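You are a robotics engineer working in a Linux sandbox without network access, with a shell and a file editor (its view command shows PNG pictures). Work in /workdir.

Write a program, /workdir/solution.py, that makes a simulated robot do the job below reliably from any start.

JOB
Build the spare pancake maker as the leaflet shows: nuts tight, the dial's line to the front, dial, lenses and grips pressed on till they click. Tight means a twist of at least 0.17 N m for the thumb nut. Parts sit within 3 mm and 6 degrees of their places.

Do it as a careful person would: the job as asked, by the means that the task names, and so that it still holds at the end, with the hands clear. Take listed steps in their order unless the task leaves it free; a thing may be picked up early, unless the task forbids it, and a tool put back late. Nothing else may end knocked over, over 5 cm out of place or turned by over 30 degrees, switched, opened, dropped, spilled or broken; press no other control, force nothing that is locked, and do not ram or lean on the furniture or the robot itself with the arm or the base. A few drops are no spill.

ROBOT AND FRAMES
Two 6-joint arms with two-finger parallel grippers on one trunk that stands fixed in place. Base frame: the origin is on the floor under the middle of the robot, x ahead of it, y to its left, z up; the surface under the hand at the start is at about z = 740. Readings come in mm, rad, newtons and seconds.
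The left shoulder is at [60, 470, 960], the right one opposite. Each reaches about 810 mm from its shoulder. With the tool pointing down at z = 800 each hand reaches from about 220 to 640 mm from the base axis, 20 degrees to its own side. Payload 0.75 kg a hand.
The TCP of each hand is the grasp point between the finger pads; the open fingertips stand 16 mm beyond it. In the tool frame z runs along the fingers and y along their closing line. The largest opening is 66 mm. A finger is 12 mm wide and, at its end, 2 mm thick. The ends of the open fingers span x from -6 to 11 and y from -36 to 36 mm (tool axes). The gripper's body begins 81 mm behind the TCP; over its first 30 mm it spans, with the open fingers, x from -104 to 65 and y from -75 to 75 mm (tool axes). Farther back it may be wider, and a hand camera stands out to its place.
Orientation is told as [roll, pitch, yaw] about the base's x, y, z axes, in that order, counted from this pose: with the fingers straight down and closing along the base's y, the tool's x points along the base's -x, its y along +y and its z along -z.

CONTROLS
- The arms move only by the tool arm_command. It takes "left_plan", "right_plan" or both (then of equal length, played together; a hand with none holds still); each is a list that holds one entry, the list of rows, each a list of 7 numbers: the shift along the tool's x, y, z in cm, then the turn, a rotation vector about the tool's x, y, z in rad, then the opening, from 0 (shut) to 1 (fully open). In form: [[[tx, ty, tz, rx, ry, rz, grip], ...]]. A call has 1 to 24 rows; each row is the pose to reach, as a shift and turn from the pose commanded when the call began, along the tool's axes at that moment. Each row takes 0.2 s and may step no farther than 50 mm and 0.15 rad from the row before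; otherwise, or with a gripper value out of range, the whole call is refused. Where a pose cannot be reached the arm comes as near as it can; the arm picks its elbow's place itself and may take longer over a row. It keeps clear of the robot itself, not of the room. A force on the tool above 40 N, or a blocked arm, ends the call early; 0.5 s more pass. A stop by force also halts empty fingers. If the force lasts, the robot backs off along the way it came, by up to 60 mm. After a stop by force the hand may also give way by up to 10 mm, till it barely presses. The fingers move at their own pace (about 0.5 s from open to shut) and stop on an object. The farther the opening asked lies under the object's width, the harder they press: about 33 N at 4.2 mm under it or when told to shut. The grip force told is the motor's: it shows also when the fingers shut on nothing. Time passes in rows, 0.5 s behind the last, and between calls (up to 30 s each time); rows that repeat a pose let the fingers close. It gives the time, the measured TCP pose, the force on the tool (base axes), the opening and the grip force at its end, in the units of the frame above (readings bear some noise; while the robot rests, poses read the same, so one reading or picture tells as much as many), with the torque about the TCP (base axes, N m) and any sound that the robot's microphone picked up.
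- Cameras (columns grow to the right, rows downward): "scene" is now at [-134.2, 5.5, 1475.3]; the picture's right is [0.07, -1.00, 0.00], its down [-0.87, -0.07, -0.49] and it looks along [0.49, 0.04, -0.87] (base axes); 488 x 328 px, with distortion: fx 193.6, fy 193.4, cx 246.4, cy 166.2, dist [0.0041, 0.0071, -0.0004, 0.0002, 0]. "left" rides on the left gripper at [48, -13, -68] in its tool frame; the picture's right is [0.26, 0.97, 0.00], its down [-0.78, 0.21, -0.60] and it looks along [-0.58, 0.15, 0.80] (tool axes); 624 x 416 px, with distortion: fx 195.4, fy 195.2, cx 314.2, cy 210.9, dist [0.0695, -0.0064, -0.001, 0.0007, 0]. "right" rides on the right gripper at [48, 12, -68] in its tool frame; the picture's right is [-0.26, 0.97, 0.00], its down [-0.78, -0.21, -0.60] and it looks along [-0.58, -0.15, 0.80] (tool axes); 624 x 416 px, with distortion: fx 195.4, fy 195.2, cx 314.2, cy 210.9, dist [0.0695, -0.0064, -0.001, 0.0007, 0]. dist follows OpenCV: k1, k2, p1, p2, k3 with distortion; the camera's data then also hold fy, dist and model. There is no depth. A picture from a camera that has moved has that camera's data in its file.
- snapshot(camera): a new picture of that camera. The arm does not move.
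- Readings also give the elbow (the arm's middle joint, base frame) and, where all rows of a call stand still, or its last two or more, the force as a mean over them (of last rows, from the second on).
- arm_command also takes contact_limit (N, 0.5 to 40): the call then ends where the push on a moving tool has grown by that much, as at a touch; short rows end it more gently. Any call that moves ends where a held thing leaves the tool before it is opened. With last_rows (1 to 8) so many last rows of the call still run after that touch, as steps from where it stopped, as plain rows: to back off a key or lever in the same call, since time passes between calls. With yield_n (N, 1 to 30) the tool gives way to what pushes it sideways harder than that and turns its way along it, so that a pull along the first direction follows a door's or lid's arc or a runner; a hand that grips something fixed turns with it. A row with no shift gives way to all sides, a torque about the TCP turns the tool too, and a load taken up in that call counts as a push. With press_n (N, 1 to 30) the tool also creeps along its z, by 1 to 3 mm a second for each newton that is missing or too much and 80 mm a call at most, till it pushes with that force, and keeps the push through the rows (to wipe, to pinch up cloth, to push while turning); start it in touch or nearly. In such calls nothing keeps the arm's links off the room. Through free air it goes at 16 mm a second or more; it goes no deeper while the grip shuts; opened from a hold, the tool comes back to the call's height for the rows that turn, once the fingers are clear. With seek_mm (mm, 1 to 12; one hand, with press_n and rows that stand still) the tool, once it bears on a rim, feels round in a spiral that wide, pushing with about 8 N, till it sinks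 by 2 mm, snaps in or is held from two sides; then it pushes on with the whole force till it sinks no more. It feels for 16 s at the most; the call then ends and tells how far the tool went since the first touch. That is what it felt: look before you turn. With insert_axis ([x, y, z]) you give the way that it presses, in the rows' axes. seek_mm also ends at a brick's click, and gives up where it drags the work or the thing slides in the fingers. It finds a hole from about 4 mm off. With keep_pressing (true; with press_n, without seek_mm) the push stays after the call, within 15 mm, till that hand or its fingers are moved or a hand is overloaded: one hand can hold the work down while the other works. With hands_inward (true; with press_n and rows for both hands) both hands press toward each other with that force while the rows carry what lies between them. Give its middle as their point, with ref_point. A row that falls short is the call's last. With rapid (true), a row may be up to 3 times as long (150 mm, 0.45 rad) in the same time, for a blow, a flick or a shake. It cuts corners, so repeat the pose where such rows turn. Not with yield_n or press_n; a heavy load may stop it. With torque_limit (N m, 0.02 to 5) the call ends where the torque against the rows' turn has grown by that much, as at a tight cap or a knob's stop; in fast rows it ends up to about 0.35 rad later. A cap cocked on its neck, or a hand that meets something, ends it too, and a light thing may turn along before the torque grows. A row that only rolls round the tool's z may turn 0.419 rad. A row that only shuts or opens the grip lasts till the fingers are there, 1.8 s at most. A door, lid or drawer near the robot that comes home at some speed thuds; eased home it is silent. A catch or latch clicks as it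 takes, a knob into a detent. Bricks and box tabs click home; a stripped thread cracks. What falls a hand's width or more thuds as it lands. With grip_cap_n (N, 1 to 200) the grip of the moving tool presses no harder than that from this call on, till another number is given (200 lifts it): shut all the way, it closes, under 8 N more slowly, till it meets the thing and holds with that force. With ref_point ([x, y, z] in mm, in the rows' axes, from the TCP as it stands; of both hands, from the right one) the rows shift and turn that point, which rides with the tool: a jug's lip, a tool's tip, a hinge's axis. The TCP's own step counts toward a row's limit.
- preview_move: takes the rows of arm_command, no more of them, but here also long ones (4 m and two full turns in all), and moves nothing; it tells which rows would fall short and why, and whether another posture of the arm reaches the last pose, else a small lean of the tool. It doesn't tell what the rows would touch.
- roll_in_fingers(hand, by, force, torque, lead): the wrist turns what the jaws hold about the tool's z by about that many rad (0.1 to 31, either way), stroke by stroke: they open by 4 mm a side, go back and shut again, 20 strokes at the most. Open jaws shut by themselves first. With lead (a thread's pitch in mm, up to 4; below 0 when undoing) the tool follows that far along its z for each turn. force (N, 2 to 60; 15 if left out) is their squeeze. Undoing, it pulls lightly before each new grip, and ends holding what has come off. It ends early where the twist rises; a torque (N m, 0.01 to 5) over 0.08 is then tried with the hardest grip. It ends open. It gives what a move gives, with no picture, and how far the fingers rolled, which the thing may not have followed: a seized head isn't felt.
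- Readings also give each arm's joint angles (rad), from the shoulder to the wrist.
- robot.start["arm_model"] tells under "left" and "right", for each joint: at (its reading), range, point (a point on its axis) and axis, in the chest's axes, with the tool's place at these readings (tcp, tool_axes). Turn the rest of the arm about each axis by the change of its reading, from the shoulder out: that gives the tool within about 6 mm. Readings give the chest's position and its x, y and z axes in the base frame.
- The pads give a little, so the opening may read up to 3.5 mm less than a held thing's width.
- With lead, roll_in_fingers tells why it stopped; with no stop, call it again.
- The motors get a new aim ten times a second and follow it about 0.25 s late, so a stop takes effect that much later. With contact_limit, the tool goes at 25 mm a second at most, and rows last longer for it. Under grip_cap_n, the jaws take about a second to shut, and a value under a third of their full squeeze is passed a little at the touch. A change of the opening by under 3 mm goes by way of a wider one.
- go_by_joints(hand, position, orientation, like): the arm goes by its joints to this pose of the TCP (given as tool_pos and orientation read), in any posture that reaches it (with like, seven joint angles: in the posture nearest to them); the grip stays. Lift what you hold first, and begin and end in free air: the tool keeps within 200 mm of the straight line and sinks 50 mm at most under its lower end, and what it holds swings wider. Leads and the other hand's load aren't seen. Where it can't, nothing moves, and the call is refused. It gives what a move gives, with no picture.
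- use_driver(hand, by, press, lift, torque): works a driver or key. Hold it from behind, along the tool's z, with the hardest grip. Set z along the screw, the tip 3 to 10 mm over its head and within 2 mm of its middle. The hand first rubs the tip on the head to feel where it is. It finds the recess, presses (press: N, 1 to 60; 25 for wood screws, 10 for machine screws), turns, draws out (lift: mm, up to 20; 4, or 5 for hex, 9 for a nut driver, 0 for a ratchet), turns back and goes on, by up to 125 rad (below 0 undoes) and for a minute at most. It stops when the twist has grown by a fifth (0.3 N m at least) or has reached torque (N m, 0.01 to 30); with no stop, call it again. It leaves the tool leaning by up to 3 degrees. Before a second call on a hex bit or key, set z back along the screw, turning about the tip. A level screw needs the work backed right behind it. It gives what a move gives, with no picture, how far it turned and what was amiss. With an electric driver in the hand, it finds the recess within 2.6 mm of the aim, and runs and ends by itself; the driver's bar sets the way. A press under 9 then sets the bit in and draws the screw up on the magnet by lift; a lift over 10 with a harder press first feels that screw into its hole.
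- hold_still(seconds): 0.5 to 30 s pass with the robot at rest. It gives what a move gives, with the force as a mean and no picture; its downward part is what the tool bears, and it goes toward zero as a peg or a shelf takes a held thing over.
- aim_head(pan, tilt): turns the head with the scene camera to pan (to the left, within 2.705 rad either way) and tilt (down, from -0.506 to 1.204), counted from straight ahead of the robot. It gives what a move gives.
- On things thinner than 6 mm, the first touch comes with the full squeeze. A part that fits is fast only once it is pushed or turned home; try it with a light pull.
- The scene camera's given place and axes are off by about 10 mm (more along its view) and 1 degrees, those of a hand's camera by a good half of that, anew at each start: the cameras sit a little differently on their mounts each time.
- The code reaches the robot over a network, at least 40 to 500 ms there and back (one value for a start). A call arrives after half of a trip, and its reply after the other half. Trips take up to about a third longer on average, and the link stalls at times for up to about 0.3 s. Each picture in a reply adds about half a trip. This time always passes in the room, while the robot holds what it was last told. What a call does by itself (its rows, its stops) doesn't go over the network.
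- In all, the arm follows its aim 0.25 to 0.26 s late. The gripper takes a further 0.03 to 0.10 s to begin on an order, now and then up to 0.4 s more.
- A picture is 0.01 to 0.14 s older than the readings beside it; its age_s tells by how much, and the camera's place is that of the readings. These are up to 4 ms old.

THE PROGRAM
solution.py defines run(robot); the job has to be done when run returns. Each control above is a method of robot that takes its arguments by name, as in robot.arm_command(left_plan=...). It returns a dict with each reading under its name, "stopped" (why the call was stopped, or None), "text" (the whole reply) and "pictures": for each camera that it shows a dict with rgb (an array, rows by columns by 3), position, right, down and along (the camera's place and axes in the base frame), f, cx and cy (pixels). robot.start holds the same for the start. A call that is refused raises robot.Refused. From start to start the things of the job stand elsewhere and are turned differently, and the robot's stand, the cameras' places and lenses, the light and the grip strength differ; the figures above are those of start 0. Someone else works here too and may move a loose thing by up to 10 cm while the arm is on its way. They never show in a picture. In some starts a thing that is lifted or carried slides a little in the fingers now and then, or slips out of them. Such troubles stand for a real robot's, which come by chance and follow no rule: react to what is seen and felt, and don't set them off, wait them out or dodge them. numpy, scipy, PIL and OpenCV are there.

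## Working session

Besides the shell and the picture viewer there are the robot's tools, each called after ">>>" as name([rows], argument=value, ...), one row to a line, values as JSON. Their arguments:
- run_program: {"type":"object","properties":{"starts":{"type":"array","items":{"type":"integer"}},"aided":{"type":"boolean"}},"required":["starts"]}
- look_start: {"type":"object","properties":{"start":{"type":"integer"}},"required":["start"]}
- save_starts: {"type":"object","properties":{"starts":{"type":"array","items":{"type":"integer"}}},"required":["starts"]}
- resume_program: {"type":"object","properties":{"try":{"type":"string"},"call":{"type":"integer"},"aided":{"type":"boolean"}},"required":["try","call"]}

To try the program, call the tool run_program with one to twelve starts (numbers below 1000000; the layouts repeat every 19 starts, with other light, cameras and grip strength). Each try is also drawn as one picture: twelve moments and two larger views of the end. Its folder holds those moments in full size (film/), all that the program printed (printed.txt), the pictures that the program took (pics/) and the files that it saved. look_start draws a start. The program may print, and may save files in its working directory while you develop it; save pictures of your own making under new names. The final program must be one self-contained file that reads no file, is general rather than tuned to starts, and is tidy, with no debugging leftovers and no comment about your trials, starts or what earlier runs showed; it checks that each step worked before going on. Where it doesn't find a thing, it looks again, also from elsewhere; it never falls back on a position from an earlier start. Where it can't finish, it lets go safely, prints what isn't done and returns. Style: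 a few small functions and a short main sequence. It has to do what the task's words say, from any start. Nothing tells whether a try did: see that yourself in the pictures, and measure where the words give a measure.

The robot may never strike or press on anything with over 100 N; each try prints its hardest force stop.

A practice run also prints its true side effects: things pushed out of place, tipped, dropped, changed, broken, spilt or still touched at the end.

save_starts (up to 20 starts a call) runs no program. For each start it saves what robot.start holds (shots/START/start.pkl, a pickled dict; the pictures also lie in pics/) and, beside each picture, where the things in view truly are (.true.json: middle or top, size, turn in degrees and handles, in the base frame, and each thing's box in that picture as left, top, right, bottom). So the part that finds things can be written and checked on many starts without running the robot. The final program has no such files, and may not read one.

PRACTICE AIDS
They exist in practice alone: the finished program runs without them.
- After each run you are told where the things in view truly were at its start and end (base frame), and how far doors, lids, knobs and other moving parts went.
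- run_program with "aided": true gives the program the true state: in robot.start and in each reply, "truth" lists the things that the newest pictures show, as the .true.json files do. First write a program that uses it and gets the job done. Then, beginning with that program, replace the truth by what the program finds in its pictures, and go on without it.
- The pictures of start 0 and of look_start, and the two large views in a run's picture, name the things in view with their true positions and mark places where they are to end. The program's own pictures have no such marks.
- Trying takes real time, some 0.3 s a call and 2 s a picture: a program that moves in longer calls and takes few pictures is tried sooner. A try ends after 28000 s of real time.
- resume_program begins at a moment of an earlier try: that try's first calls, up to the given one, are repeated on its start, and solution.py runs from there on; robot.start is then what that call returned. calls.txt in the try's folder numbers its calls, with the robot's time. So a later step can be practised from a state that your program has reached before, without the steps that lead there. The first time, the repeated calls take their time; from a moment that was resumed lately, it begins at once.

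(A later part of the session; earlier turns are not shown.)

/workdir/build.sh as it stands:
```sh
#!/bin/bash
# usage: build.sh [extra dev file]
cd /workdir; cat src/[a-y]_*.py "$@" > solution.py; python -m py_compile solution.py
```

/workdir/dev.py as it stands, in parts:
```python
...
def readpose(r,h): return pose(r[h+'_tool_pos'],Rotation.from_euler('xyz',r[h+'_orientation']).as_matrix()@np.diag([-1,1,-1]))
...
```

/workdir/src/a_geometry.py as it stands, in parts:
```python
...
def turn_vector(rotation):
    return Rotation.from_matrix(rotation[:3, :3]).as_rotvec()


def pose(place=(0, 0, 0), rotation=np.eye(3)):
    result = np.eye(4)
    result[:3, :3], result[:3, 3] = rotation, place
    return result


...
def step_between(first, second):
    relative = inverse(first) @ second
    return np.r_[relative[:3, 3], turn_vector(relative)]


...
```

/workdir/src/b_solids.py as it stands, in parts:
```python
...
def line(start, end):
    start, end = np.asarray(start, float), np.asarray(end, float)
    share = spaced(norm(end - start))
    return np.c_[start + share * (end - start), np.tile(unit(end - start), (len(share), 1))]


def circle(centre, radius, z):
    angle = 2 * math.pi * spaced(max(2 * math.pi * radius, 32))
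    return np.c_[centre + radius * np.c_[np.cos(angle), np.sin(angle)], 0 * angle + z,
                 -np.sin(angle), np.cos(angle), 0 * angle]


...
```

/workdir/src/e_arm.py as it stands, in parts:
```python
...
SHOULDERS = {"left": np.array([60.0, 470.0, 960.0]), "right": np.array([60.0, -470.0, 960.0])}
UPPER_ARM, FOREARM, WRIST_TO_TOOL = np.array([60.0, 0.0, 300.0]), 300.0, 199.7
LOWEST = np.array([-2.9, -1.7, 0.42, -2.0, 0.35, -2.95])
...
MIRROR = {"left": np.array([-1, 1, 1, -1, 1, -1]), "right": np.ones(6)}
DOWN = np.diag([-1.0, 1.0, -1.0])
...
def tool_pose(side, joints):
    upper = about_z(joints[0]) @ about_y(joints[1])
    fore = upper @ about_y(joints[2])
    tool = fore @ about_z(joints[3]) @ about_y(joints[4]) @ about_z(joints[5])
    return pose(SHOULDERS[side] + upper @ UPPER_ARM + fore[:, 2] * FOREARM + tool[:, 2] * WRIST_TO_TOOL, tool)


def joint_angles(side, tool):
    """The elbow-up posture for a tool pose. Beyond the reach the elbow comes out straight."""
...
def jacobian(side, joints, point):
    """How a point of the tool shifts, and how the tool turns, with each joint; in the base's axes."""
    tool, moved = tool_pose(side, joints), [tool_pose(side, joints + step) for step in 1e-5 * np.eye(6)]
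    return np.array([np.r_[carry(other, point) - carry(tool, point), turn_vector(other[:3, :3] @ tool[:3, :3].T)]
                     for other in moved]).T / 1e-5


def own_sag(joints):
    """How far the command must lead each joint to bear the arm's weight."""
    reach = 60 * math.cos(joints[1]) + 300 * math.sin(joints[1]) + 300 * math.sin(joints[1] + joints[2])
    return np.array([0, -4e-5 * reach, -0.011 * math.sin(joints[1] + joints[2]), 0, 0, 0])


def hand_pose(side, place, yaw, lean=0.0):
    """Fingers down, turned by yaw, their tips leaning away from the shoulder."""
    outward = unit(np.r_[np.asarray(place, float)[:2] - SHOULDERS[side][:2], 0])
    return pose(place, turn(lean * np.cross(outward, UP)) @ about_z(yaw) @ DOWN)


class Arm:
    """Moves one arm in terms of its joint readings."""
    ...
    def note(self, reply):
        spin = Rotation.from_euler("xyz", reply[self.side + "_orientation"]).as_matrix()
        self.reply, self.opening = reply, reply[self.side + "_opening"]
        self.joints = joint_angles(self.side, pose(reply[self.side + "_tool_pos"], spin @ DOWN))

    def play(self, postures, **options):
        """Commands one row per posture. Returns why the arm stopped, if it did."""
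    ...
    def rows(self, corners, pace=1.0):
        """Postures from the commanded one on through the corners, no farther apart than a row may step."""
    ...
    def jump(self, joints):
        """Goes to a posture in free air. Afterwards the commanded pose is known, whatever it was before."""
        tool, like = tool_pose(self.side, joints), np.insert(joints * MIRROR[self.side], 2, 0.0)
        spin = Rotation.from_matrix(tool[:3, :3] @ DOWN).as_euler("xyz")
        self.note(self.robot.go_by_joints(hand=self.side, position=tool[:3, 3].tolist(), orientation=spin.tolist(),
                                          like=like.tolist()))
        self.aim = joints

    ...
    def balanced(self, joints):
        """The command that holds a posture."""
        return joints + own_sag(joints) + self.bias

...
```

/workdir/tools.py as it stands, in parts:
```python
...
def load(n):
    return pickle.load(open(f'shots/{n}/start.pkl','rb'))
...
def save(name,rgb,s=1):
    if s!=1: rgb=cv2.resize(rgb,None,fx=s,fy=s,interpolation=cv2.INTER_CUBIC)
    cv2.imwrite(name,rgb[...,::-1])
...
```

View /workdir/runs/011_start0/film.png

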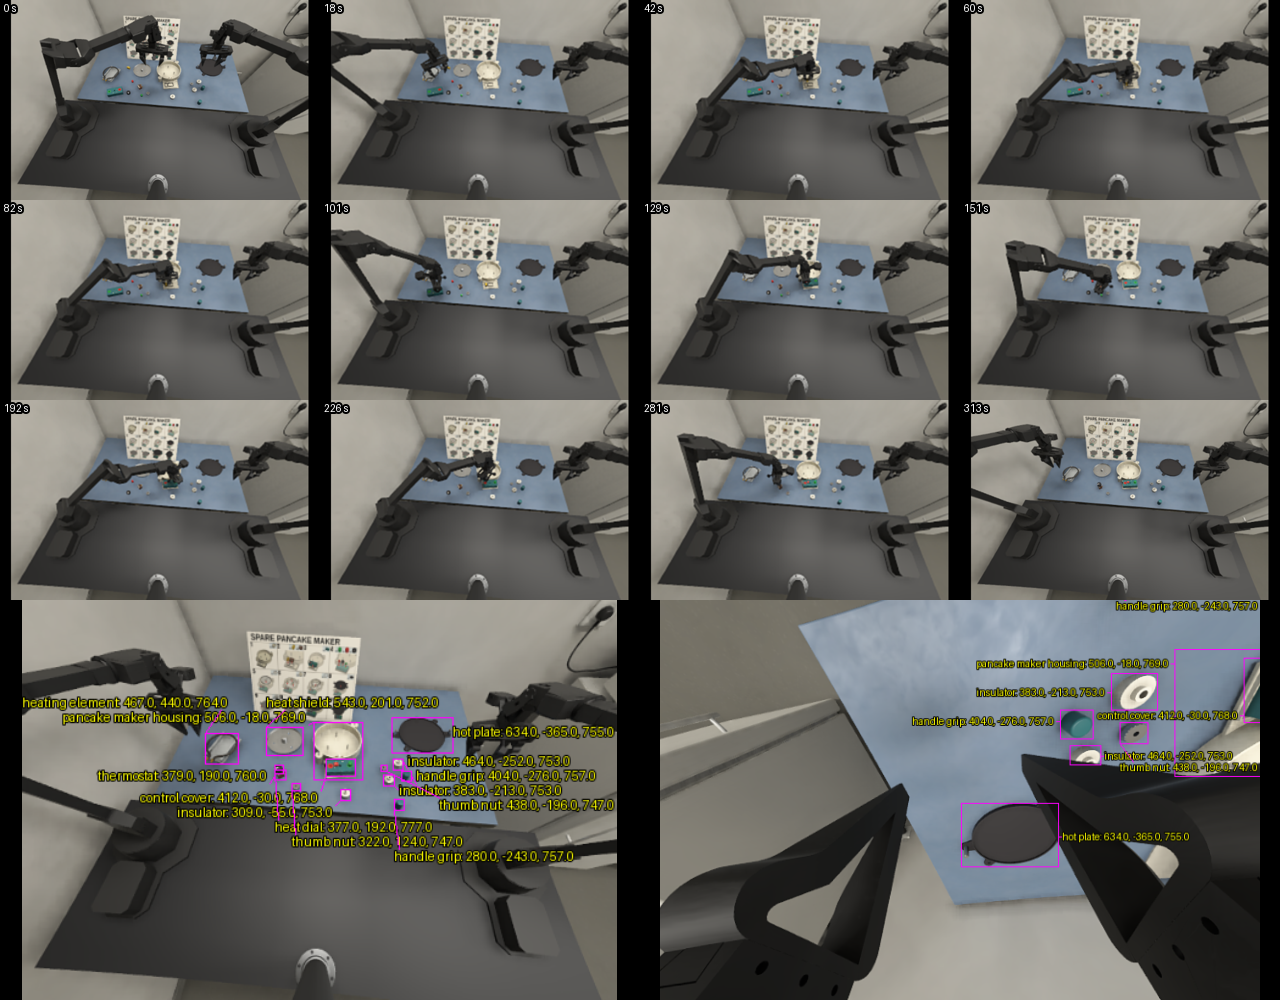

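```bash
cd /workdir; export OMP_NUM_THREADS=1; python - <<'E'
from dev import *
L=pickle.load(open('runs/011_start0/log.pkl','rb'))
S=[e for e in L if e['tag']=='step']
np.set_printoptions(precision=1,formatter={'float':lambda x:f'{x:5.1f}'})
for e in S[:34]:
    print(e['n'],'want',(e['goal']-e['q'])*1e3,'got',(e['after']-e['q'])*1e3,'bias',e['bias']*1e3)
E
grep "<\|press\|=====\|opening\|height" runs/011_start0/trace.txt | tail -n +12| cut -c1-200 | sed 's/  */ /g'
```

```text
19 want [  8.0  74.8   0.0   9.3 -58.7 -12.7] got [  7.8  78.7  -0.4   8.9 -60.3 -13.6] bias [  0.0   0.0   0.0   0.0   0.0   0.0]
21 want [  0.0  26.9   7.1   2.2 -31.9  -4.6] got [  0.8  22.0  14.3   1.7 -32.5   0.9] bias [  0.1  -3.1   0.0   0.3   1.3   0.7]
22 want [  0.0   4.9  -7.3  -2.3   0.3  -2.9] got [ -0.1   2.3 -11.7  -1.9   0.8  -5.3] bias [  0.1   0.8  -5.8   0.8   1.8  -1.7]
23 want [  0.0   2.7   0.0  -0.7   7.2   3.3] got [  0.2   8.3  -2.0  -3.5   7.4   3.5] bias [  0.1   3.0  -2.3   0.5   1.8   0.2]
24 want [  0.0  -5.6   6.4   2.7  -7.9  -0.8] got [ -0.7  -7.4  11.9   8.0 -10.9  -4.2] bias [  0.1  -1.5  -2.3   2.1   1.7   0.1]
25 want [  0.0   1.9   0.0  -2.4  -6.2   0.0] got [  0.6   1.2  -5.0  -4.9   3.4   2.5] bias [  0.1   0.0  -6.7   0.5   3.7   2.5]
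35 want [  7.3  48.1  21.6  -5.2 -44.5   8.8] got [  7.3  47.1  27.7  -7.5 -43.4   6.1] bias [  0.0   0.1  -1.7   0.5   0.4   0.6]
36 want [  0.0   0.0  -6.1   2.1  -0.1   2.9] got [ -0.9  -1.1  -6.9   5.5  -2.1   0.0] bias [  0.0   0.9  -6.6   2.1  -0.4   2.8]
38 want [  0.0   8.7   8.2   0.6 -14.2  -1.0] got [  0.0   6.8   1.0   2.5  -7.8  -0.3] bias [  0.0   0.9  -5.9   0.5  -0.4   5.1]
39 want [  0.0   1.9   7.2  -1.9  -6.6  -0.8] got [ -0.1   4.4   6.5  -6.1  -7.0   0.1] bias [  0.0   2.4  -0.2  -1.0  -2.4   4.5]
40 want [  0.0  -2.5   0.0   4.3   1.4  -0.9] got [ -0.2  -5.9   9.0   3.2  -1.3  -0.4] bias [  0.0   0.5   0.4   0.6  -2.0   3.8]
41 want [  0.0   3.4  -8.3   1.5   1.7  -0.9] got [  1.0   4.0  -7.6   0.8   3.2   1.0] bias [  0.0   3.2   0.4   1.4  -0.0   3.4]
42 want [  0.0   0.0   0.0  -2.1  -3.1  -0.2] got [ -0.7   1.2  -2.5  -1.4  -6.7  -1.1] bias [  0.0   2.7  -0.2   2.0  -1.2   1.9]
44 want [  0.0  -9.2  23.3  -6.0 -14.1   5.0] got [  0.0 -14.2  31.6  -2.3 -23.1   2.7] bias [  0.0   2.7  -0.2   1.4   0.8   1.9]
45 want [  0.0   5.0  -8.2  -3.8   8.7   2.4] got [  0.4  16.4 -30.2  -8.7  23.4   7.9] bias [  0.0   6.7  -6.8  -0.2   2.8   3.7]
46 want [  0.0 -11.5  21.9   3.7 -14.5  -4.7] got [ -0.4  -9.7  28.3   1.1 -22.1  -1.7] bias [  0.0  -2.5   1.2   1.4   0.8   1.3]
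47 want [  0.0   5.4   0.0   4.3  -8.0  -5.5] got [ -2.0   0.8 -10.2   7.3   2.5  -8.8] bias [  0.0  -3.9  -3.9   3.0   2.8  -1.0]
49 want [  0.0   0.0   0.0   2.7   7.9   2.7] got [ -0.2  -1.5  -5.9   2.8  14.2   6.3] bias [  0.0  -3.9  -3.9   3.0   2.8  -1.0]
50 want [  0.0   1.7   0.0   0.0   1.6  -3.0] got [  0.2  -1.5  -1.9   1.3   5.8  -9.0] bias [  0.0  -3.9  -3.9   2.9   0.8  -3.4]
51 want [  0.0   3.2   0.0  -1.9  -1.6   6.7] got [  0.1  -1.1  -1.2  -0.1  -7.8   3.4] bias [  0.0  -1.3  -3.9   2.9  -1.2  -1.0]
52 want [  0.0   4.3   6.9  -1.7  -1.7   2.5] got [ -0.2   4.5   7.4  -2.1   0.7   4.6] bias [  0.0   2.2  -3.9   1.5   0.8   1.4]
53 want [  0.0   0.0   0.0   1.1  -3.2  -2.5] got [  0.0  -0.9   2.7  -0.2  -9.7   3.0] bias [  0.0   2.0  -4.3   1.9  -1.0  -0.3]
55 want [  0.0  -1.5   0.0  -0.3   5.8  -2.6] got [  0.2   0.7  -2.7   0.2   6.9  -7.8] bias [  0.0   2.0  -4.3   2.9   1.0  -2.7]
56 want [  0.0   4.8   0.0  -0.8  -3.8   5.2] got [ -1.0   3.1  -3.9  -2.6   0.4   4.9] bias [  0.0   0.2  -4.3   2.9   0.1  -0.3]
58 want [  0.0  -6.4   9.2   4.2  -4.2  -1.4] got [ -0.4  -3.8   7.5   2.7  -8.1  -0.4] bias [  0.0   0.2  -4.3   2.9   0.1  -0.3]
59 want [  0.0  -2.6   0.0   2.5   6.2  -1.3] got [  0.8  -0.4 -12.0   5.6  17.5  -0.2] bias [  0.0  -1.9  -3.0   4.1   2.1  -1.0]
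60 want [  0.0  -2.2  13.7  -5.1 -13.7  -0.1] got [ -0.3   1.4  -3.2  -7.7 -12.3   0.4] bias [  0.0  -3.7  -3.0   2.5   0.1  -1.9]
61 want [  0.0  -3.6  16.9   3.5  -1.4  -0.9] got [  0.1  -6.9  11.7   4.0   8.7   0.4] bias [  0.0  -6.6   5.0   4.1  -1.1  -1.9]
62 want [  0.0   3.3   0.0  -1.1  -3.1  -0.3] got [ -0.3   7.1  -1.4   0.2  -5.7  -0.7] bias [  0.0  -3.9   9.1   3.7  -3.1  -3.0]
64 want [  4.1  -3.3   0.0 -12.1   4.0   9.2] got [  2.5  -2.1  -0.2 -11.8   7.0   6.4] bias [  0.0  -7.0   9.1   2.6  -1.1  -3.0]
65 want [  0.0   0.0   0.0   4.3  -3.4  -0.2] got [  0.6  -0.8   2.4   1.8 -10.0   0.1] bias [  1.3  -8.0   9.1   2.4  -3.1  -0.7]
66 want [  0.0   0.0   0.0   0.8   3.9   0.5] got [ -0.1   1.3  -2.1   2.8  11.7  -1.0] bias [  1.3  -8.0   9.1   4.0  -1.1  -0.7]
67 want [  0.0   5.4   6.9  -1.3 -20.3  -0.1] got [ -0.4   0.3  15.9  -4.5 -24.0   0.2] bias [  1.3  -8.0   9.1   2.4  -3.1   0.5]
68 want [  0.0   9.5  -8.3   4.6  -1.4  -1.6] got [ -0.9   1.0  -3.4   4.0  -1.4  -1.1] bias [  1.3  -8.0   9.1   2.4  -3.1   0.5]
[113 p26 139s] press 8 [-1. -0.9 -5. ] [-0.3, -1.0, 4.5]
[114 p26 141s] press 15 [ 0.4 -2.2 -3.9] [2.0, -7.4, 11.1]
[120 p28 145s] ===== green lens 6.1419874078439 0.04655027389526367
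[134 p31 164s] opening 14.9 32.6
[153 p35 189s] height 5.729746415686122 entry 10
[155 p35 192s] < arm_command ['heard: snap']
[157 p36 194s] press 8 [-0. -1. 0.2] [5.9, -9.2, 6.1]
[158 p36 195s] press 14 [ 0.4 -1.6 0.5] [9.9, -13.8, 10.3]
[159 p36 196s] press 20 [ 0.6 -2.1 0.6] [10.0, -14.8, 14.7]
[160 p36 198s] press 26 [ 1.7 -4. 1.6] [3.1, -5.8, 18.9]
[166 p38 202s] ===== red lens 3.6001092948774156 0.05392622947692871
[175 p41 212s] opening 14.7 32.6
[195 p45 237s] height 7.250955658070552 entry 10
[198 p46 240s] press 8 [-0.5 -0.4 -6.8] [-8.0, 9.6, 4.0]
[199 p46 241s] press 14 [-1.2 -0.6 -6.4] [2.7, -5.2, 11.8]
[200 p46 243s] press 20 [-1.9 -0.7 -5.7] [1.8, -3.5, 18.0]
[201 p46 244s] press 26 [-1.7 -0.1 -4.4] [1.2, -3.8, 19.5]
[207 p48 249s] ===== dial 2.2534456185914067 0.03301286697387695
[217 p51 260s] opening 26.7 32.7
[235 p55 282s] height 12.105976145990098 entry 13
[246 p57 296s] height 11.22336527489881 entry 13
[249 p57 300s] < arm_command ['heard: snap']
[251 p58 301s] press 8 [-3. 1. -3.4] [-2.2, 2.4, 3.4]
[252 p58 302s] press 14 [-3. 0.7 -3. ] [-1.1, 0.0, 9.1]
[253 p58 304s] press 20 [-3.3 0.6 -2.9] [1.5, -2.8, 15.6]
[254 p58 305s] press 26 [-2.9 0.1 -2.6] [-2.4, 0.2, 18.6]
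```

```bash
cd /workdir; export OMP_NUM_THREADS=1; python - <<'E'
from dev import *
from scipy.optimize import least_squares
np.set_printoptions(precision=2)
for n in (0,1,2,3):
  L=pickle.load(open(f'runs/009_start{n}/log.pkl','rb'))
  for h in('left','right'):
    E=[e for e in L if e['h']==h and e['tag']=='view']
    D=[];Cm=[]
    for e in E:
        q=np.delete(e['read'][h+'_joint angles'],2)*MIRROR[h]; T=tool_pose(h,q); R=readpose(e['read'],h)
        D.append(np.r_[R[:3,3]-T[:3,3],turn_vector(R[:3,:3]@T[:3,:3].T)*1e3])
    D=np.array(D); print(n,h,D.mean(0),D.std(0), E[0]['read']['chest position'])
s=load(0); print(s['arm_model']['left'])
E
```

```text
0 left [-0.27  0.23  0.06 -0.06 -0.05  0.51] [0.28 0.38 0.35 1.15 1.38 1.02] [-0.0, 0.1, 960.1]
0 right [-0.39 -0.2   0.14  0.69  0.11 -1.62] [0.25 0.25 0.36 0.84 0.95 0.54] [-0.0, -0.3, 960.1]
1 left [-0.2  -0.01  0.35 -0.8  -0.46  0.48] [0.24 0.37 0.35 1.51 0.79 0.74] [-0.0, -0.1, 959.9]
1 right [-0.27 -0.17  0.15  0.43  0.33 -0.59] [0.31 0.4  0.32 0.99 1.21 1.22] [0.2, -0.7, 959.9]
2 left [-0.39  0.16  0.04 -0.52  0.65  0.88] [0.27 0.23 0.29 0.94 1.09 1.19] [-0.0, 0.1, 959.8]
2 right [-0.34 -0.22  0.02 -0.16 -0.06 -0.55] [0.16 0.3  0.28 1.21 1.05 0.8 ] [-0.0, 0.1, 959.8]
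3 left [-0.23  0.29  0.22 -0.32 -0.17  0.53] [0.12 0.24 0.37 1.27 0.73 1.19] [-0.1, -0.1, 959.9]
3 right [-0.29 -0.23  0.24  0.24 -0.28 -0.88] [0.3  0.39 0.36 0.93 1.6  1.21] [-0.1, -0.1, 959.9]
{'at': [0.94073, 0.46112, 0.0, 1.05854, 0.00122, 1.64602, 0.93672], 'range': [[-3.05433, 3.05433], [-1.81514, 1.22173], [0.0, 0.0], [0.03491, 3.10669], [-3.05433, 3.05433], [-1.8326, 2.19911], [-3.05433, 3.05433]], 'point': [[60.0, 470.0, -48.1], [60.0, 470.0, 0.0], [60.0, 470.0, 0.0], [170.1, 319.0, 242.2], [287.7, 157.7, 252.4], [346.6, 77.0, 257.5], [345.0, 78.9, 152.8]], 'axis': [[0.0, 0.0, -1.0], [0.808, 0.5892, 0.0], [0.0, 0.0, 0.0], [0.808, 0.5892, 0.0], [-0.5884, 0.807, -0.0511], [0.808, 0.5891, -0.0012], [0.0152, -0.0188, 0.9997]], 'slides': [False, False, False, False, False, False, False], 'tcp': [343.6, 80.7, 57.8], 'tool_axes': [[-0.9999, 0.0032, 0.0145], [0.0035, 0.9998, 0.0188], [-0.0144, 0.0188, -0.9997]]}
```

```bash
cd /workdir; python - <<'E'
s=open('src/e_arm.py').read()
s=s.replace("""        spin = Rotation.from_euler("xyz", reply[self.side + "_orientation"]).as_matrix()
        self.reply, self.opening = reply, reply[self.side + "_opening"]
        self.joints = joint_angles(self.side, pose(reply[self.side + "_tool_pos"], spin @ DOWN))
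""","""        \"\"\"Takes in a reply. The joint readings are coarse, so they are blended with the tool's pose.\"\"\"
        self.reply, self.opening = reply, reply[self.side + "_opening"]
        joints = np.delete(reply[self.side + "_joint angles"], 2) * MIRROR[self.side]
        tool, slopes = tool_pose(self.side, joints), jacobian(self.side, joints, np.zeros(3))
        spin = Rotation.from_euler("xyz", reply[self.side + "_orientation"]).as_matrix() @ DOWN @ tool[:3, :3].T
        miss = np.r_[reply[self.side + "_tool_pos"] - tool[:3, 3], turn_vector(spin)]
        self.joints = joints + slopes.T @ np.linalg.solve(slopes @ slopes.T + np.diag([300 ** 2] * 3 + [4] * 3), miss)
""").replace("300.0, 199.7","299.7, 199.7")
open('src/e_arm.py','w').write(s)
E
cat > x/e2.py <<'E'

def run(robot):
    rng=np.random.default_rng(int(abs(robot.start['pictures']['scene']['position'][0])*100)); LOG=[]
    arms=[Arm(robot,s) for s in SHOULDERS]
    for a in arms: a.jump(joint_angles(a.side,hand_pose(a.side,(350,420*(1 if a.side=='left' else -1),960),0)))
    B=np.array([6,13,12,4,4,5])/1000
    for place,yaw,lean in (((420,130,880),-0.5,0.1),((570,250,870),-2,0.2)):
        Q=[]
        for a,s in zip(arms,(1,-1)):
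            q=joint_angles(a.side,hand_pose(a.side,(place[0],s*place[1],place[2]),s*yaw,lean)); Q.append(q); a.play(a.rows([a.balanced(q)])); a.play([a.aim]*5)
        for k in range(70):
            n=int(rng.choice([1,2,3,5])); plans={}; rec=[]
            for a,q in zip(arms,Q):
                u=a.balanced(a.joints)+B*rng.uniform(-1,1,6)*rng.choice([0.5,1,2],6)+0.15*(q-a.joints)
                plans[a.side+'_plan']=[[[*(step_between(tool_pose(a.side,a.aim),tool_pose(a.side,u))/(10,10,10,1,1,1)).tolist(),1.0]]*n]; a.aim=u
            r=robot.arm_command(**plans)
            for a in arms: a.note(r); LOG.append(dict(h=a.side,pl=place,t=r['t'],n=n,u=a.aim,q=a.joints,raw=np.delete(r[a.side+'_joint angles'],2)*MIRROR[a.side],F=r[a.side+'_ft_force'],M=r[a.side+'_wrist_torque']))
            if r['stopped'] or 'reach' in r['text']: print(k,r['stopped'])
    pickle.dump(LOG,open('log.pkl','wb'))
E
./build.sh x/lib.py x/e2.py
```

```text
(no output)
```

>>> run_program(starts=[1,2,3])

```text
start 1: the program ran to its end; ended at 208 s after 150 calls; force stops 0; side effects: none; picture: runs/012_start1/film.png
truly, at the start (base frame, mm): pancake maker housing middle [513.0, 13.0, 769.0], turned -89.0 degrees; thermostat middle [275.0, -62.0, 760.0], turned -15.0 degrees; heat fuse middle [292.0, 205.0, 748.0], turned 67.0 degrees; control cover middle [387.0, 213.0, 758.0], turned -107.0 degrees; heat shield middle [546.0, 228.0, 752.0], turned -94.0 degrees; insulator middle [618.0, -174.0, 753.0], turned -34.0 degrees; insulator middle [366.0, -171.0, 753.0], turned 159.0 degrees; insulator middle [513.0, -178.0, 753.0], turned 34.0 degrees; heating element middle [455.0, 425.0, 764.0], turned -79.0 degrees; hot plate middle [476.0, -331.0, 755.0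], turned 175.0 degrees; heat dial middle [414.0, 311.0, 748.0], turned -57.0 degrees; red lens middle [316.0, 146.0, 748.0], turned -79.0 degrees; green lens middle [311.0, 97.0, 748.0], turned -75.0 degrees; thumb nut middle [348.0, -9.0, 747.0], turned -95.0 degrees; handle grip middle [429.0, -121.0, 757.0], turned 33.0 degrees; thumb nut middle [326.0, -60.0, 747.0], turned -75.0 degrees
truly, at the end (base frame, mm): pancake maker housing middle [513.0, 13.0, 769.0], turned -89.0 degrees; thermostat middle [275.0, -62.0, 760.0], turned -15.0 degrees; heat fuse middle [292.0, 205.0, 748.0], turned 67.0 degrees; control cover middle [387.0, 213.0, 758.0], turned -107.0 degrees; heat shield middle [546.0, 228.0, 752.0], turned -94.0 degrees; insulator middle [618.0, -174.0, 753.0], turned -34.0 degrees; insulator middle [366.0, -171.0, 753.0], turned 159.0 degrees; insulator middle [513.0, -178.0, 753.0], turned 34.0 degrees; heating element middle [455.0, 425.0, 764.0], turned -79.0 degrees; hot plate middle [476.0, -331.0, 755.0], turned 175.0 degrees; heat dial middle [414.0, 311.0, 748.0], turned -57.0 degrees; red lens middle [316.0, 146.0, 748.0], turned -79.0 degrees; green lens middle [311.0, 97.0, 748.0], turned -75.0 degrees; thumb nut middle [348.0, -9.0, 747.0], turned -95.0 degrees; handle grip middle [429.0, -121.0, 757.0], turned 33.0 degrees; thumb nut middle [326.0, -60.0, 747.0], turned -75.0 degrees

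start 2: the program ran to its end; ended at 220 s after 150 calls; force stops 0; side effects: none; picture: runs/012_start2/film.png
truly, at the start (base frame, mm): pancake maker housing middle [503.0, 19.0, 769.0], turned -98.0 degrees; thermostat middle [404.0, 236.0, 760.0], turned -22.0 degrees; heat fuse middle [400.0, 177.0, 748.0], turned 134.0 degrees; control cover middle [309.0, 294.0, 758.0], turned 56.0 degrees; heat shield middle [592.0, 241.0, 752.0], turned -83.0 degrees; insulator middle [354.0, -149.0, 753.0], turned 91.0 degrees; insulator middle [395.0, -252.0, 753.0], turned 145.0 degrees; insulator middle [409.0, -375.0, 753.0], turned 117.0 degrees; heating element middle [496.0, 428.0, 764.0], turned -64.0 degrees; hot plate middle [557.0, -281.0, 755.0], turned -92.0 degrees; heat dial middle [287.0, 205.0, 748.0], turned -91.0 degrees; red lens middle [334.0, 147.0, 748.0], turned -116.0 degrees; green lens middle [274.0, 105.0, 748.0], turned -97.0 degrees; thumb nut middle [314.0, -2.0, 747.0], turned -62.0 degrees; handle grip middle [422.0, -133.0, 757.0], turned -59.0 degrees; thumb nut middle [335.0, -96.0, 747.0], turned 179.0 degrees
truly, at the end (base frame, mm): pancake maker housing middle [503.0, 19.0, 769.0], turned -98.0 degrees; thermostat middle [404.0, 236.0, 760.0], turned -22.0 degrees; heat fuse middle [400.0, 177.0, 748.0], turned 134.0 degrees; control cover middle [309.0, 294.0, 758.0], turned 56.0 degrees; heat shield middle [592.0, 241.0, 752.0], turned -83.0 degrees; insulator middle [354.0, -149.0, 753.0], turned 91.0 degrees; insulator middle [395.0, -252.0, 753.0], turned 145.0 degrees; insulator middle [409.0, -375.0, 753.0], turned 117.0 degrees; heating element middle [496.0, 428.0, 764.0], turned -64.0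 degrees; hot plate middle [557.0, -281.0, 755.0], turned -92.0 degrees; heat dial middle [287.0, 205.0, 748.0], turned -91.0 degrees; red lens middle [334.0, 147.0, 748.0], turned -116.0 degrees; green lens middle [274.0, 105.0, 748.0], turned -97.0 degrees; thumb nut middle [314.0, -2.0, 747.0], turned -62.0 degrees; handle grip middle [422.0, -133.0, 757.0], turned -59.0 degrees; thumb nut middle [335.0, -96.0, 747.0], turned 179.0 degrees

start 3: the program ran to its end; ended at 180 s after 150 calls; force stops 0; side effects: none; picture: runs/012_start3/film.png
truly, at the start (base frame, mm): pancake maker housing middle [450.0, 71.0, 769.0], turned -178.0 degrees; thermostat middle [318.0, 449.0, 760.0], turned 3.0 degrees; heat fuse middle [385.0, 524.0, 748.0], turned -2.0 degrees; control cover middle [296.0, 353.0, 758.0], turned -107.0 degrees; heat shield middle [576.0, 321.0, 752.0], turned 31.0 degrees; insulator middle [336.0, -265.0, 753.0], turned 81.0 degrees; insulator middle [388.0, -104.0, 753.0], turned -76.0 degrees; insulator middle [315.0, -201.0, 753.0], turned -78.0 degrees; heating element middle [492.0, 532.0, 764.0], turned -86.0 degrees; hot plate middle [532.0, -282.0, 755.0], turned -166.0 degrees; heat dial middle [441.0, 252.0, 748.0], turned -154.0 degrees; red lens middle [279.0, 241.0, 748.0], turned -116.0 degrees; green lens middle [355.0, 247.0, 748.0], turned -140.0 degrees; thumb nut middle [284.0, 107.0, 747.0], turned -56.0 degrees; handle grip middle [297.0, -63.0, 757.0], turned -1.0 degrees; thumb nut middle [315.0, 30.0, 747.0], turned -72.0 degrees
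truly, at the end (base frame, mm): pancake maker housing middle [450.0, 71.0, 769.0], turned -178.0 degrees; thermostat middle [318.0, 449.0, 760.0], turned 3.0 degrees; heat fuse middle [385.0, 524.0, 748.0], turned -2.0 degrees; control cover middle [296.0, 353.0, 758.0], turned -107.0 degrees; heat shield middle [576.0, 321.0, 752.0], turned 31.0 degrees; insulator middle [336.0, -265.0, 753.0], turned 81.0 degrees; insulator middle [388.0, -104.0, 753.0], turned -76.0 degrees; insulator middle [315.0, -201.0, 753.0], turned -78.0 degrees; heating element middle [492.0, 532.0, 764.0], turned -86.0 degrees; hot plate middle [532.0, -282.0, 755.0], turned -166.0 degrees; heat dial middle [441.0, 252.0, 748.0], turned -154.0 degrees; red lens middle [279.0, 241.0, 748.0], turned -116.0 degrees; green lens middle [355.0, 247.0, 748.0], turned -140.0 degrees; thumb nut middle [284.0, 107.0, 747.0], turned -56.0 degrees; handle grip middle [297.0, -63.0, 757.0], turned -1.0 degrees; thumb nut middle [315.0, 30.0, 747.0], turned -72.0 degrees
```

```bash
cd /workdir; export OMP_NUM_THREADS=1; cat > t14.py <<'E'
from dev import *
from scipy.optimize import least_squares
np.set_printoptions(precision=1,formatter={'float':lambda x:f'{x:6.2f}'})
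def sim(q,u0,u,T,gap,B,ts,tf,s):
    q=q.copy(); N=40
    for k in range(N):
        t=(k+.5)/N*(T+gap)-gap; w=np.clip((t-0.1)/0.2,0,1); e=u0+(u-u0)*w-q-s
        dt=(T+gap)/N; q+=np.clip(e,-B,B)*(1-np.exp(-dt/ts))+(e-np.clip(e,-B,B))*(1-np.exp(-dt/tf))
    return q
im=np.full((6*200,6*260,3),255,np.uint8); col=0
R=[[] for _ in range(6)]
for n in(1,2,3):
  L=pickle.load(open(f'runs/012_start{n}/log.pkl','rb'))
  for h in('left','right'):
    for pi,pl in enumerate(sorted({e['pl'] for e in L})):
        E=[e for e in L if e['h']==h and e['pl']==pl]
        q=np.array([e['q'] for e in E])*1e3; u=np.array([e['u']-own_sag(e['q']) for e in E])*1e3; t=np.array([e['t'] for e in E]); T=np.array([e['n']*.2+.5 for e in E])[1:]; gap=np.maximum(np.diff(t)-T,0)
        for j in range(6):
            f=lambda p:sim(q[:-1,j],u[:-1,j],u[1:,j],T,gap,p[0],np.exp(p[1]),np.exp(p[2]),p[3])-q[1:,j]
            r=least_squares(f,[(6,13,12,4,4,5)[j]*.7,1,-2,0],bounds=([0,-3,-4,-30],[30,5,1,30])); p=r.x
            R[j].append((p[0],np.exp(p[1]),np.exp(p[2]),p[3],r.fun.std()))
            sc=(12,26,24,8,8,10)[j]
            for e,d,tt in zip(u[1:,j]-q[:-1,j]-p[3],np.diff(q[:,j]),T):
                cv2.circle(im,(int(col*260+130+e/sc*120),int(j*200+100-np.clip(d/sc,-1,1)*95)),2,(255,0,0) if tt<1 else (0,0,255),-1)
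            cv2.line(im,(col*260,j*200+100),(col*260+255,j*200+100),(0,0,0)); cv2.line(im,(col*260+10,j*200+195),(col*260+250,j*200+5),(0,180,0))
    col+=1
for j in range(6):
    print('joint',j+1)
    for nm,r in zip(('B','tau_s','tau_f','sag','res'),np.array(R[j]).T): print(f'{nm:6}',r)
save('v/a.png',im)
E
python t14.py
```

```text
joint 1
B      [  4.88   4.12   5.27   6.66   6.48   5.60   5.77   4.50   4.03   3.96   5.66   6.13]
tau_s  [  9.05   9.28  38.41   9.10  11.30  10.82 122.47  36.94  18.31  52.22  14.61  18.81]
tau_f  [  0.02   0.26   0.02   0.03   0.05   0.26   0.05   0.84   0.30   0.28   0.39   0.19]
sag    [  0.12   0.11   0.19   0.28  -1.35  -0.85  -0.50  -0.15  -0.83   0.13   0.39   1.19]
res    [  0.90   0.90   0.70   0.57   0.67   0.74   0.54   0.49   0.67   0.86   0.50   0.60]
joint 2
B      [ 14.35  13.32  12.13  14.52  13.48  13.25  12.44  15.51  11.78  13.29  13.17  14.68]
tau_s  [ 13.32  43.89  22.39  70.98  17.90  12.79  45.34  57.05 148.41  45.10  50.84  19.47]
tau_f  [  0.05   0.19   0.51   0.14   0.07   0.42   0.30   0.38   0.33   0.36   0.17   0.25]
sag    [ -0.18   3.17  -1.25  -2.88  -0.55  -1.77  -2.24  -4.94  -2.76  -0.24  -1.85  -4.21]
res    [  1.12   0.63   0.91   0.79   1.19   1.38   1.18   1.14   1.07   0.74   0.65   0.77]
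joint 3
B      [  5.15   5.95   6.91   6.84   5.80   5.45  10.35   6.61  13.36   7.03   6.81   5.61]
tau_s  [148.41  12.11   7.64   4.51   2.68   5.29   4.88   5.47   2.99   9.42   5.58   1.77]
tau_f  [  0.39   0.43   0.05   0.24   0.07   0.02   0.03   0.06   0.02   0.31   0.11   0.61]
sag    [ -0.26  -8.88  -0.86  -1.34   1.24   1.96   2.35   1.95   1.96  -0.66  -1.56  -0.02]
res    [  2.09   1.63   2.39   2.95   2.83   2.46   1.96   3.14   2.56   2.67   2.78   3.24]
joint 4
B      [  3.10   8.16   2.78   7.68   1.99   3.68   5.06  11.50   2.39   1.39   8.28   2.72]
tau_s  [  1.57   1.51   1.69   1.93 148.41   1.43   0.46   0.95   1.40   1.60   1.01   2.19]
tau_f  [  0.42   1.05   0.02   0.02   0.18   0.02   0.06   0.47   0.04   0.13   0.70   0.06]
sag    [ -0.37  -1.53  -0.41   1.64   0.34  -1.26   0.65   2.35  -0.25  -1.66  -0.18  -0.17]
res    [  1.93   1.91   1.67   1.90   1.44   1.75   1.75   2.21   1.52   2.15   1.92   1.73]
joint 5
B      [  4.79   0.90   4.53   1.93   0.00   0.33   1.59   1.60   5.10   4.52   1.37   7.13]
tau_s  [  1.33   3.10   0.36   2.91   0.05   0.10   0.87   1.49   1.34   4.85  27.90   0.05]
tau_f  [  0.02   0.13   0.02   0.02   0.02   0.53   0.02   0.05   0.47   0.27   0.60   2.65]
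sag    [ -1.03   2.36  -0.60   0.80  -2.35  -2.14  -3.23  -1.61  -1.73   0.83  -0.09   0.07]
res    [  2.92   3.32   3.50   3.15   3.31   3.17   3.33   4.02   3.21   3.29   3.43   4.16]
joint 6
B      [  2.21   6.76   2.12   4.28   3.92   3.61   5.53  10.69   7.89   5.63   7.83   3.11]
tau_s  [ 10.59   3.42   4.92   2.58  13.49   5.81   6.83   2.26   5.80   2.86   2.28   9.55]
tau_f  [  0.69   0.02   0.62   0.08   0.11   0.77   0.80   0.90   0.03   0.21   0.02   0.94]
sag    [ -0.22   0.50   1.02   0.49  -0.85  -0.82   0.27   0.12  -1.95  -0.43   0.39   1.20]
res    [  1.61   1.51   1.44   1.81   1.08   1.72   1.48   1.54   1.00   1.61   1.45   1.19]
```

View /workdir/v/a.png

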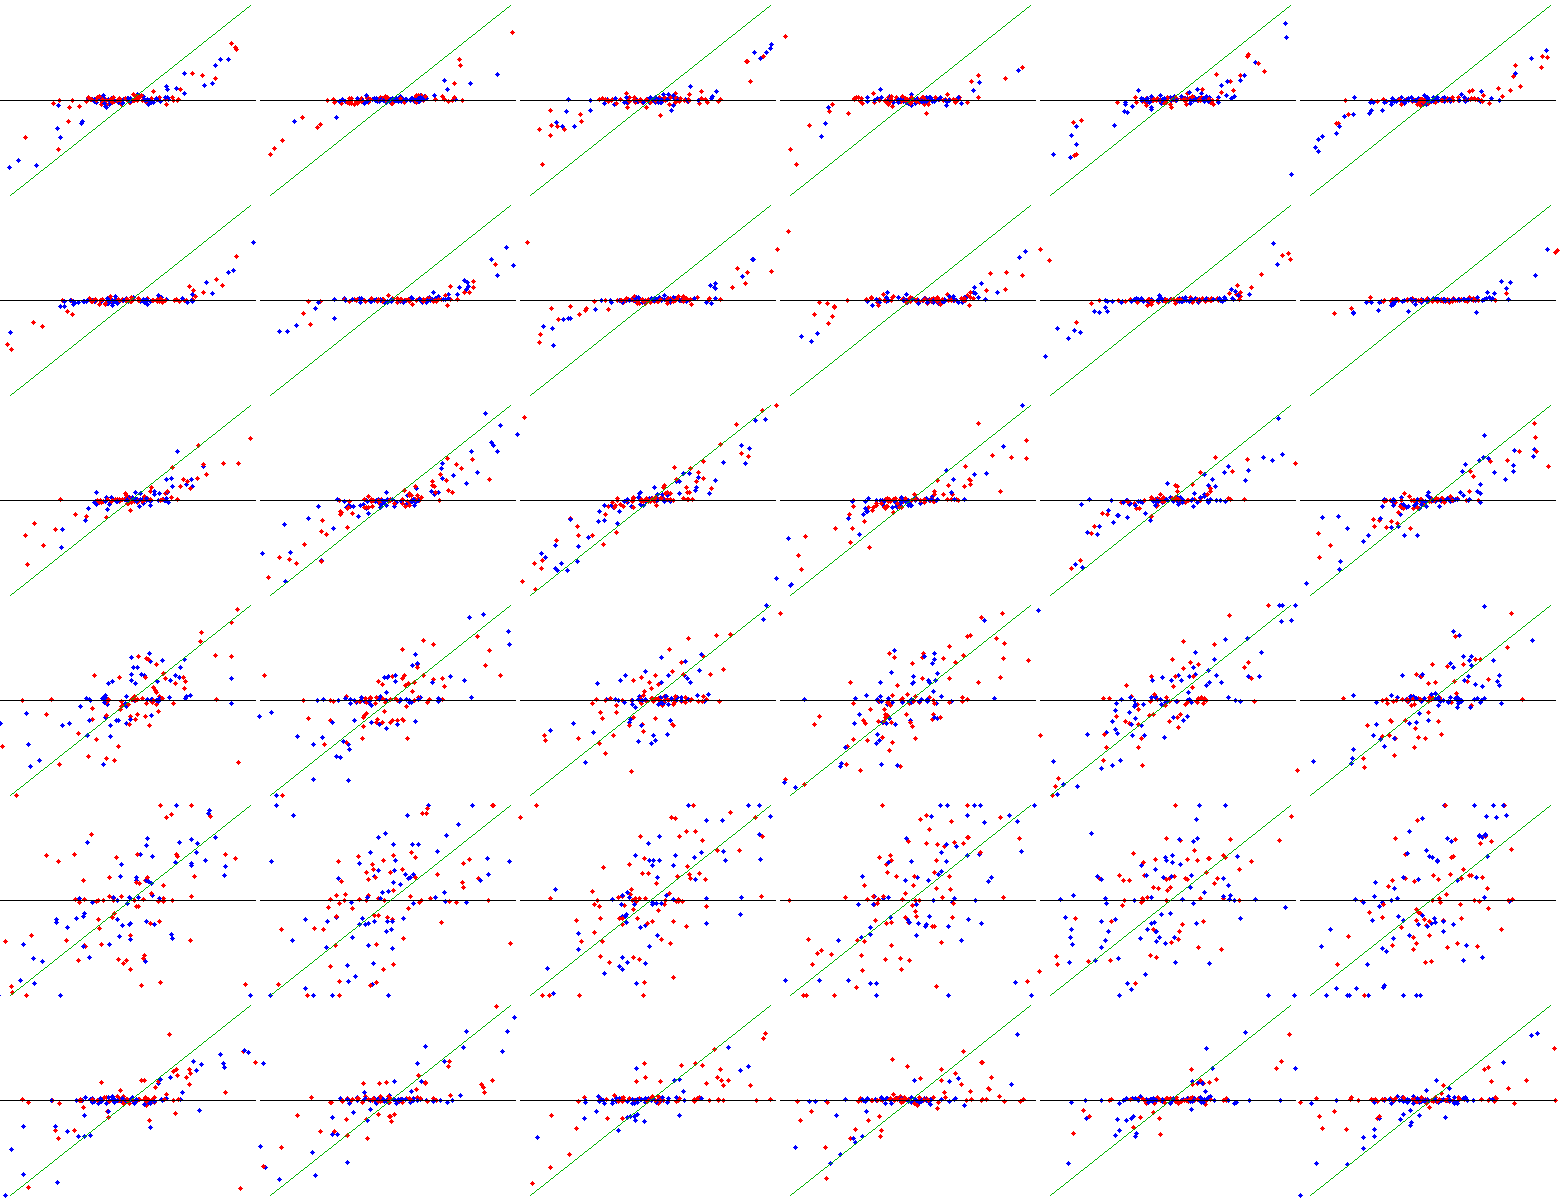

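```bash
cd /workdir; export OMP_NUM_THREADS=1; cat > t15.py <<'E'
from dev import *
np.set_printoptions(precision=1,formatter={'float':lambda x:f'{x:5.2f}'})
X=[[] for _ in range(6)];Y=[[] for _ in range(6)];G=[[] for _ in range(6)];RES=[]
for n in(1,2,3):
  L=pickle.load(open(f'runs/012_start{n}/log.pkl','rb'))
  for h in('left','right'):
    for pi,pl in enumerate(sorted({e['pl'] for e in L})):
        E=[e for e in L if e['h']==h and e['pl']==pl]
        q=np.array([e['q'] for e in E])*1e3; u=np.array([e['u']-own_sag(e['q']) for e in E])*1e3; N=np.array([e['n'] for e in E])[1:]
        dq=np.diff(q,axis=0)
        for j in range(6):
            m=np.abs(dq[:,j])>1.5
            x=np.c_[np.diff(u,axis=0),u[1:]-q[1:],dq,np.sign(dq[:,j])][m]; y=(u[1:,j]-q[1:,j])[m]
            x=x.copy(); x[:,6+j]=0; x[:,j]=0; x[:,12+j]=0
            X[j].append(x-x.mean(0)); Y[j].append(y-y.mean()); G[j].append(N[m])
for j in range(6):
    x=np.vstack(X[j]); y=np.concatenate(Y[j]); g=np.concatenate(G[j])
    c0=np.linalg.lstsq(x[:,-1:],y,rcond=None)[0]; c=np.linalg.lstsq(x,y,rcond=None)[0]
    r0=y-x[:,-1:]@c0
    print(j+1,len(y),'band',c0,'res',r0.std().round(2),[r0[g==k].std().round(1) for k in(1,2,3,5)],'->',(y-x@c).std().round(2)); print('  du',c[:6],'lead',c[6:12],'dq',c[12:18],c[18:])
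L=pickle.load(open(f'runs/012_start1/log.pkl','rb')); E=[e for e in L if e['h']=='left'][:25]
np.set_printoptions(formatter={'float':lambda x:f'{x:5.1f}'})
for a,e in zip(E,E[1:]): print(e['n'],'du',(e['u']-a['u'])*1e3,'dq',(e['q']-a['q'])*1e3,'lead',(e['u']-own_sag(e['q'])-e['q'])*1e3)
E
python t15.py
```

```text
1 123 band [ 4.44] res 1.78 [np.float64(1.6), np.float64(2.3), np.float64(1.5), np.float64(1.4)] -> 1.38
  du [ 0.00  0.01 -0.05 -0.11  0.02 -0.08] lead [ 0.00  0.00  0.06 -0.35  0.00  0.16] dq [ 0.00 -0.00  0.02  0.17  0.01  0.10] [ 4.79]
2 139 band [12.00] res 4.23 [np.float64(5.2), np.float64(2.6), np.float64(5.4), np.float64(2.4)] -> 3.63
  du [-0.13  0.00  0.04  0.07  0.20 -0.01] lead [ 0.07  0.00 -0.08 -0.01  0.25  0.09] dq [ 0.18  0.00  0.01  0.00 -0.28  0.15] [11.91]
3 367 band [ 4.23] res 4.2 [np.float64(4.2), np.float64(3.9), np.float64(3.9), np.float64(4.8)] -> 3.04
  du [-0.02 -0.04 -0.00 -0.08  0.15 -0.05] lead [-0.07 -0.06  0.00  0.13 -0.82  0.00] dq [ 0.14  0.19 -0.00  0.23 -0.03  0.09] [ 5.71]
4 391 band [-0.66] res 2.09 [np.float64(2.2), np.float64(2.2), np.float64(1.8), np.float64(2.2)] -> 1.83
  du [-0.01  0.01 -0.01  0.00 -0.07  0.00] lead [-0.08  0.02  0.01  0.00  0.05 -0.23] dq [ 0.21 -0.01 -0.00  0.00  0.05  0.29] [-0.36]
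5 599 band [-2.34] res 3.04 [np.float64(3.3), np.float64(2.9), np.float64(2.9), np.float64(3.1)] -> 2.61
  du [ 0.03  0.03  0.07 -0.14 -0.00 -0.01] lead [-0.13  0.01 -0.29  0.13  0.00  0.01] dq [ 0.12 -0.06  0.15  0.19  0.00 -0.00] [-1.74]
6 225 band [ 1.09] res 2.52 [np.float64(2.7), np.float64(2.7), np.float64(1.9), np.float64(2.7)] -> 2.17
  du [-0.04 -0.02 -0.03  0.12 -0.03  0.00] lead [ 0.02  0.03  0.04 -0.57  0.03 -0.00] dq [-0.20 -0.05  0.00  0.03  0.01  0.00] [ 1.73]
5 du [  5.6 -13.5   1.0   2.1   1.5   6.9] dq [  5.1  -0.3   0.0   1.9   0.2   0.0] lead [  4.0  -2.1  -1.5   1.0  -1.3   2.3]
3 du [ -5.7   1.5  -3.5  -2.9   4.3  -4.5] dq [  0.1  -0.3  -0.2  -0.4   5.1  -0.4] lead [ -1.9  -0.2  -4.8  -1.5  -2.0  -1.8]
1 du [  4.1   3.8 -16.4  -6.0   7.3  -0.3] dq [ -0.1   0.4  -8.9  -0.1   3.9  -1.2] lead [  2.3   3.2 -12.3  -7.5   1.4  -0.9]
1 du [ -1.3  -2.6   7.5   4.9  -5.1   3.8] dq [  0.4   0.1  -4.4  -3.3   5.5   0.6] lead [  0.6   0.6  -0.5   0.7  -9.1   2.3]
3 du [ -7.4  -6.9  -0.1   0.3   2.2  -3.1] dq [ -4.7  -0.3  -0.4   3.9  -5.2  -0.3] lead [ -2.2  -5.9  -0.2  -3.0  -1.7  -0.6]
2 du [  8.5  19.9  10.7   1.5   1.1   3.7] dq [  3.4   0.9   5.1  -5.1  -0.5   6.9] lead [  3.0  13.0   5.4   3.7  -0.1  -3.8]
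3 du [ -2.1  -6.3   1.1  -8.1  -5.9  -0.2] dq [  0.6   0.7   0.2  -2.0  -1.7  -3.9] lead [  0.2   6.0   6.3  -2.4  -4.3  -0.1]
3 du [ -2.2  -1.8  -0.6   8.9  -3.2   5.2] dq [  0.0  -0.4   1.7  -0.3  -4.9   4.0] lead [ -2.0   4.6   4.0   6.7  -2.6   1.0]
3 du [ -2.0  16.4  -6.8 -13.8   7.9  -5.2] dq [  0.2   7.6   0.0  -3.8   2.8  -0.1] lead [ -4.3  13.6  -2.9  -3.3   2.5  -4.1]
1 du [  2.5 -10.2  -0.8   3.5  -4.6   4.4] dq [ -0.1   0.0  -0.1  -1.2  -0.1  -0.3] lead [ -1.6   3.4  -3.7   1.4  -2.0   0.6]
2 du [  1.8 -12.5 -13.9  -0.4  -2.0  -3.1] dq [ -0.4   0.4 -11.6  -0.0   0.1  -0.0] lead [  0.6  -9.4  -5.9   1.0  -4.1  -2.5]
2 du [ -3.0   5.7  10.0   5.4   2.0   2.0] dq [  0.2  -0.2  -0.1   6.5   0.1   0.0] lead [ -2.6  -3.4   4.2  -0.1  -2.2  -0.6]
2 du [  0.7  -1.3  17.2   1.5  -0.2   0.6] dq [ -0.2  -0.3   9.3   0.6   0.3   0.1] lead [ -1.7  -4.5  12.1   0.8  -2.7  -0.1]
5 du [ -1.6   6.4  -1.0  -3.8  -5.5  -4.6] dq [ -0.2  -0.1   4.0  -0.1  -3.8  -0.0] lead [ -3.2   2.0   7.1  -2.9  -4.4  -4.6]
2 du [  1.4  -1.8  -4.4   2.7   6.4   0.4] dq [ -0.2  -0.4   0.8   0.1   3.8  -0.1] lead [ -1.5   0.6   1.9  -0.3  -1.7  -4.2]
2 du [  3.3  -3.2  -0.6   3.5  -7.6   3.8] dq [ -0.3   0.2  -0.6   0.9  -3.5   0.1] lead [  2.1  -2.8   1.9   2.3  -5.8  -0.5]
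1 du [ -1.1  15.5   7.2  -1.2   7.6   1.5] dq [  0.3   3.8   0.2  -0.2   7.2   0.0] lead [  0.7   9.0   9.0   1.3  -5.4   1.0]
3 du [ -3.7 -10.0 -23.0  -2.0   1.5  -4.3] dq [  0.4   0.5 -12.0  -0.5   4.9   0.1] lead [ -3.3  -1.5  -2.0  -0.1  -8.8  -3.5]
5 du [  7.1  -2.9   6.1  -0.5   8.9   0.3] dq [  1.3  -0.2  -0.0  -2.0  -1.8  -0.2] lead [  2.5  -4.2   4.1   1.4   1.9  -3.0]
1 du [ -2.5 -10.6  -2.8  -0.6  -8.5  -0.3] dq [ -0.3  -0.0  -0.3  -0.3   3.7  -0.1] lead [  0.3 -14.8   1.6   1.0 -10.3  -3.3]
3 du [  5.2  10.7  -5.6  -1.1   7.9  -0.8] dq [  0.8  -1.5   0.7   2.8  -3.7  -1.7] lead [  4.8  -2.6  -4.7  -2.9   1.3  -2.4]
1 du [ -1.7 -10.3 -16.0   4.7  -5.5   3.4] dq [  0.3  -0.3 -16.4   2.2   1.7  -0.1] lead [  2.7 -12.6  -4.3  -0.4  -5.8   1.1]
5 du [-16.0   4.3  11.4  -0.7   1.2   6.5] dq [-11.6  -0.1   0.4  -1.7  -1.6   3.4] lead [ -1.7  -8.2   6.7   0.6  -3.1   4.2]
3 du [  3.9  11.2 -11.4  -0.9  -1.3 -14.3] dq [ -0.3  -0.4  -2.3   1.6   0.2  -5.2] lead [  2.6   3.3  -2.4  -1.9  -4.6  -4.9]
```

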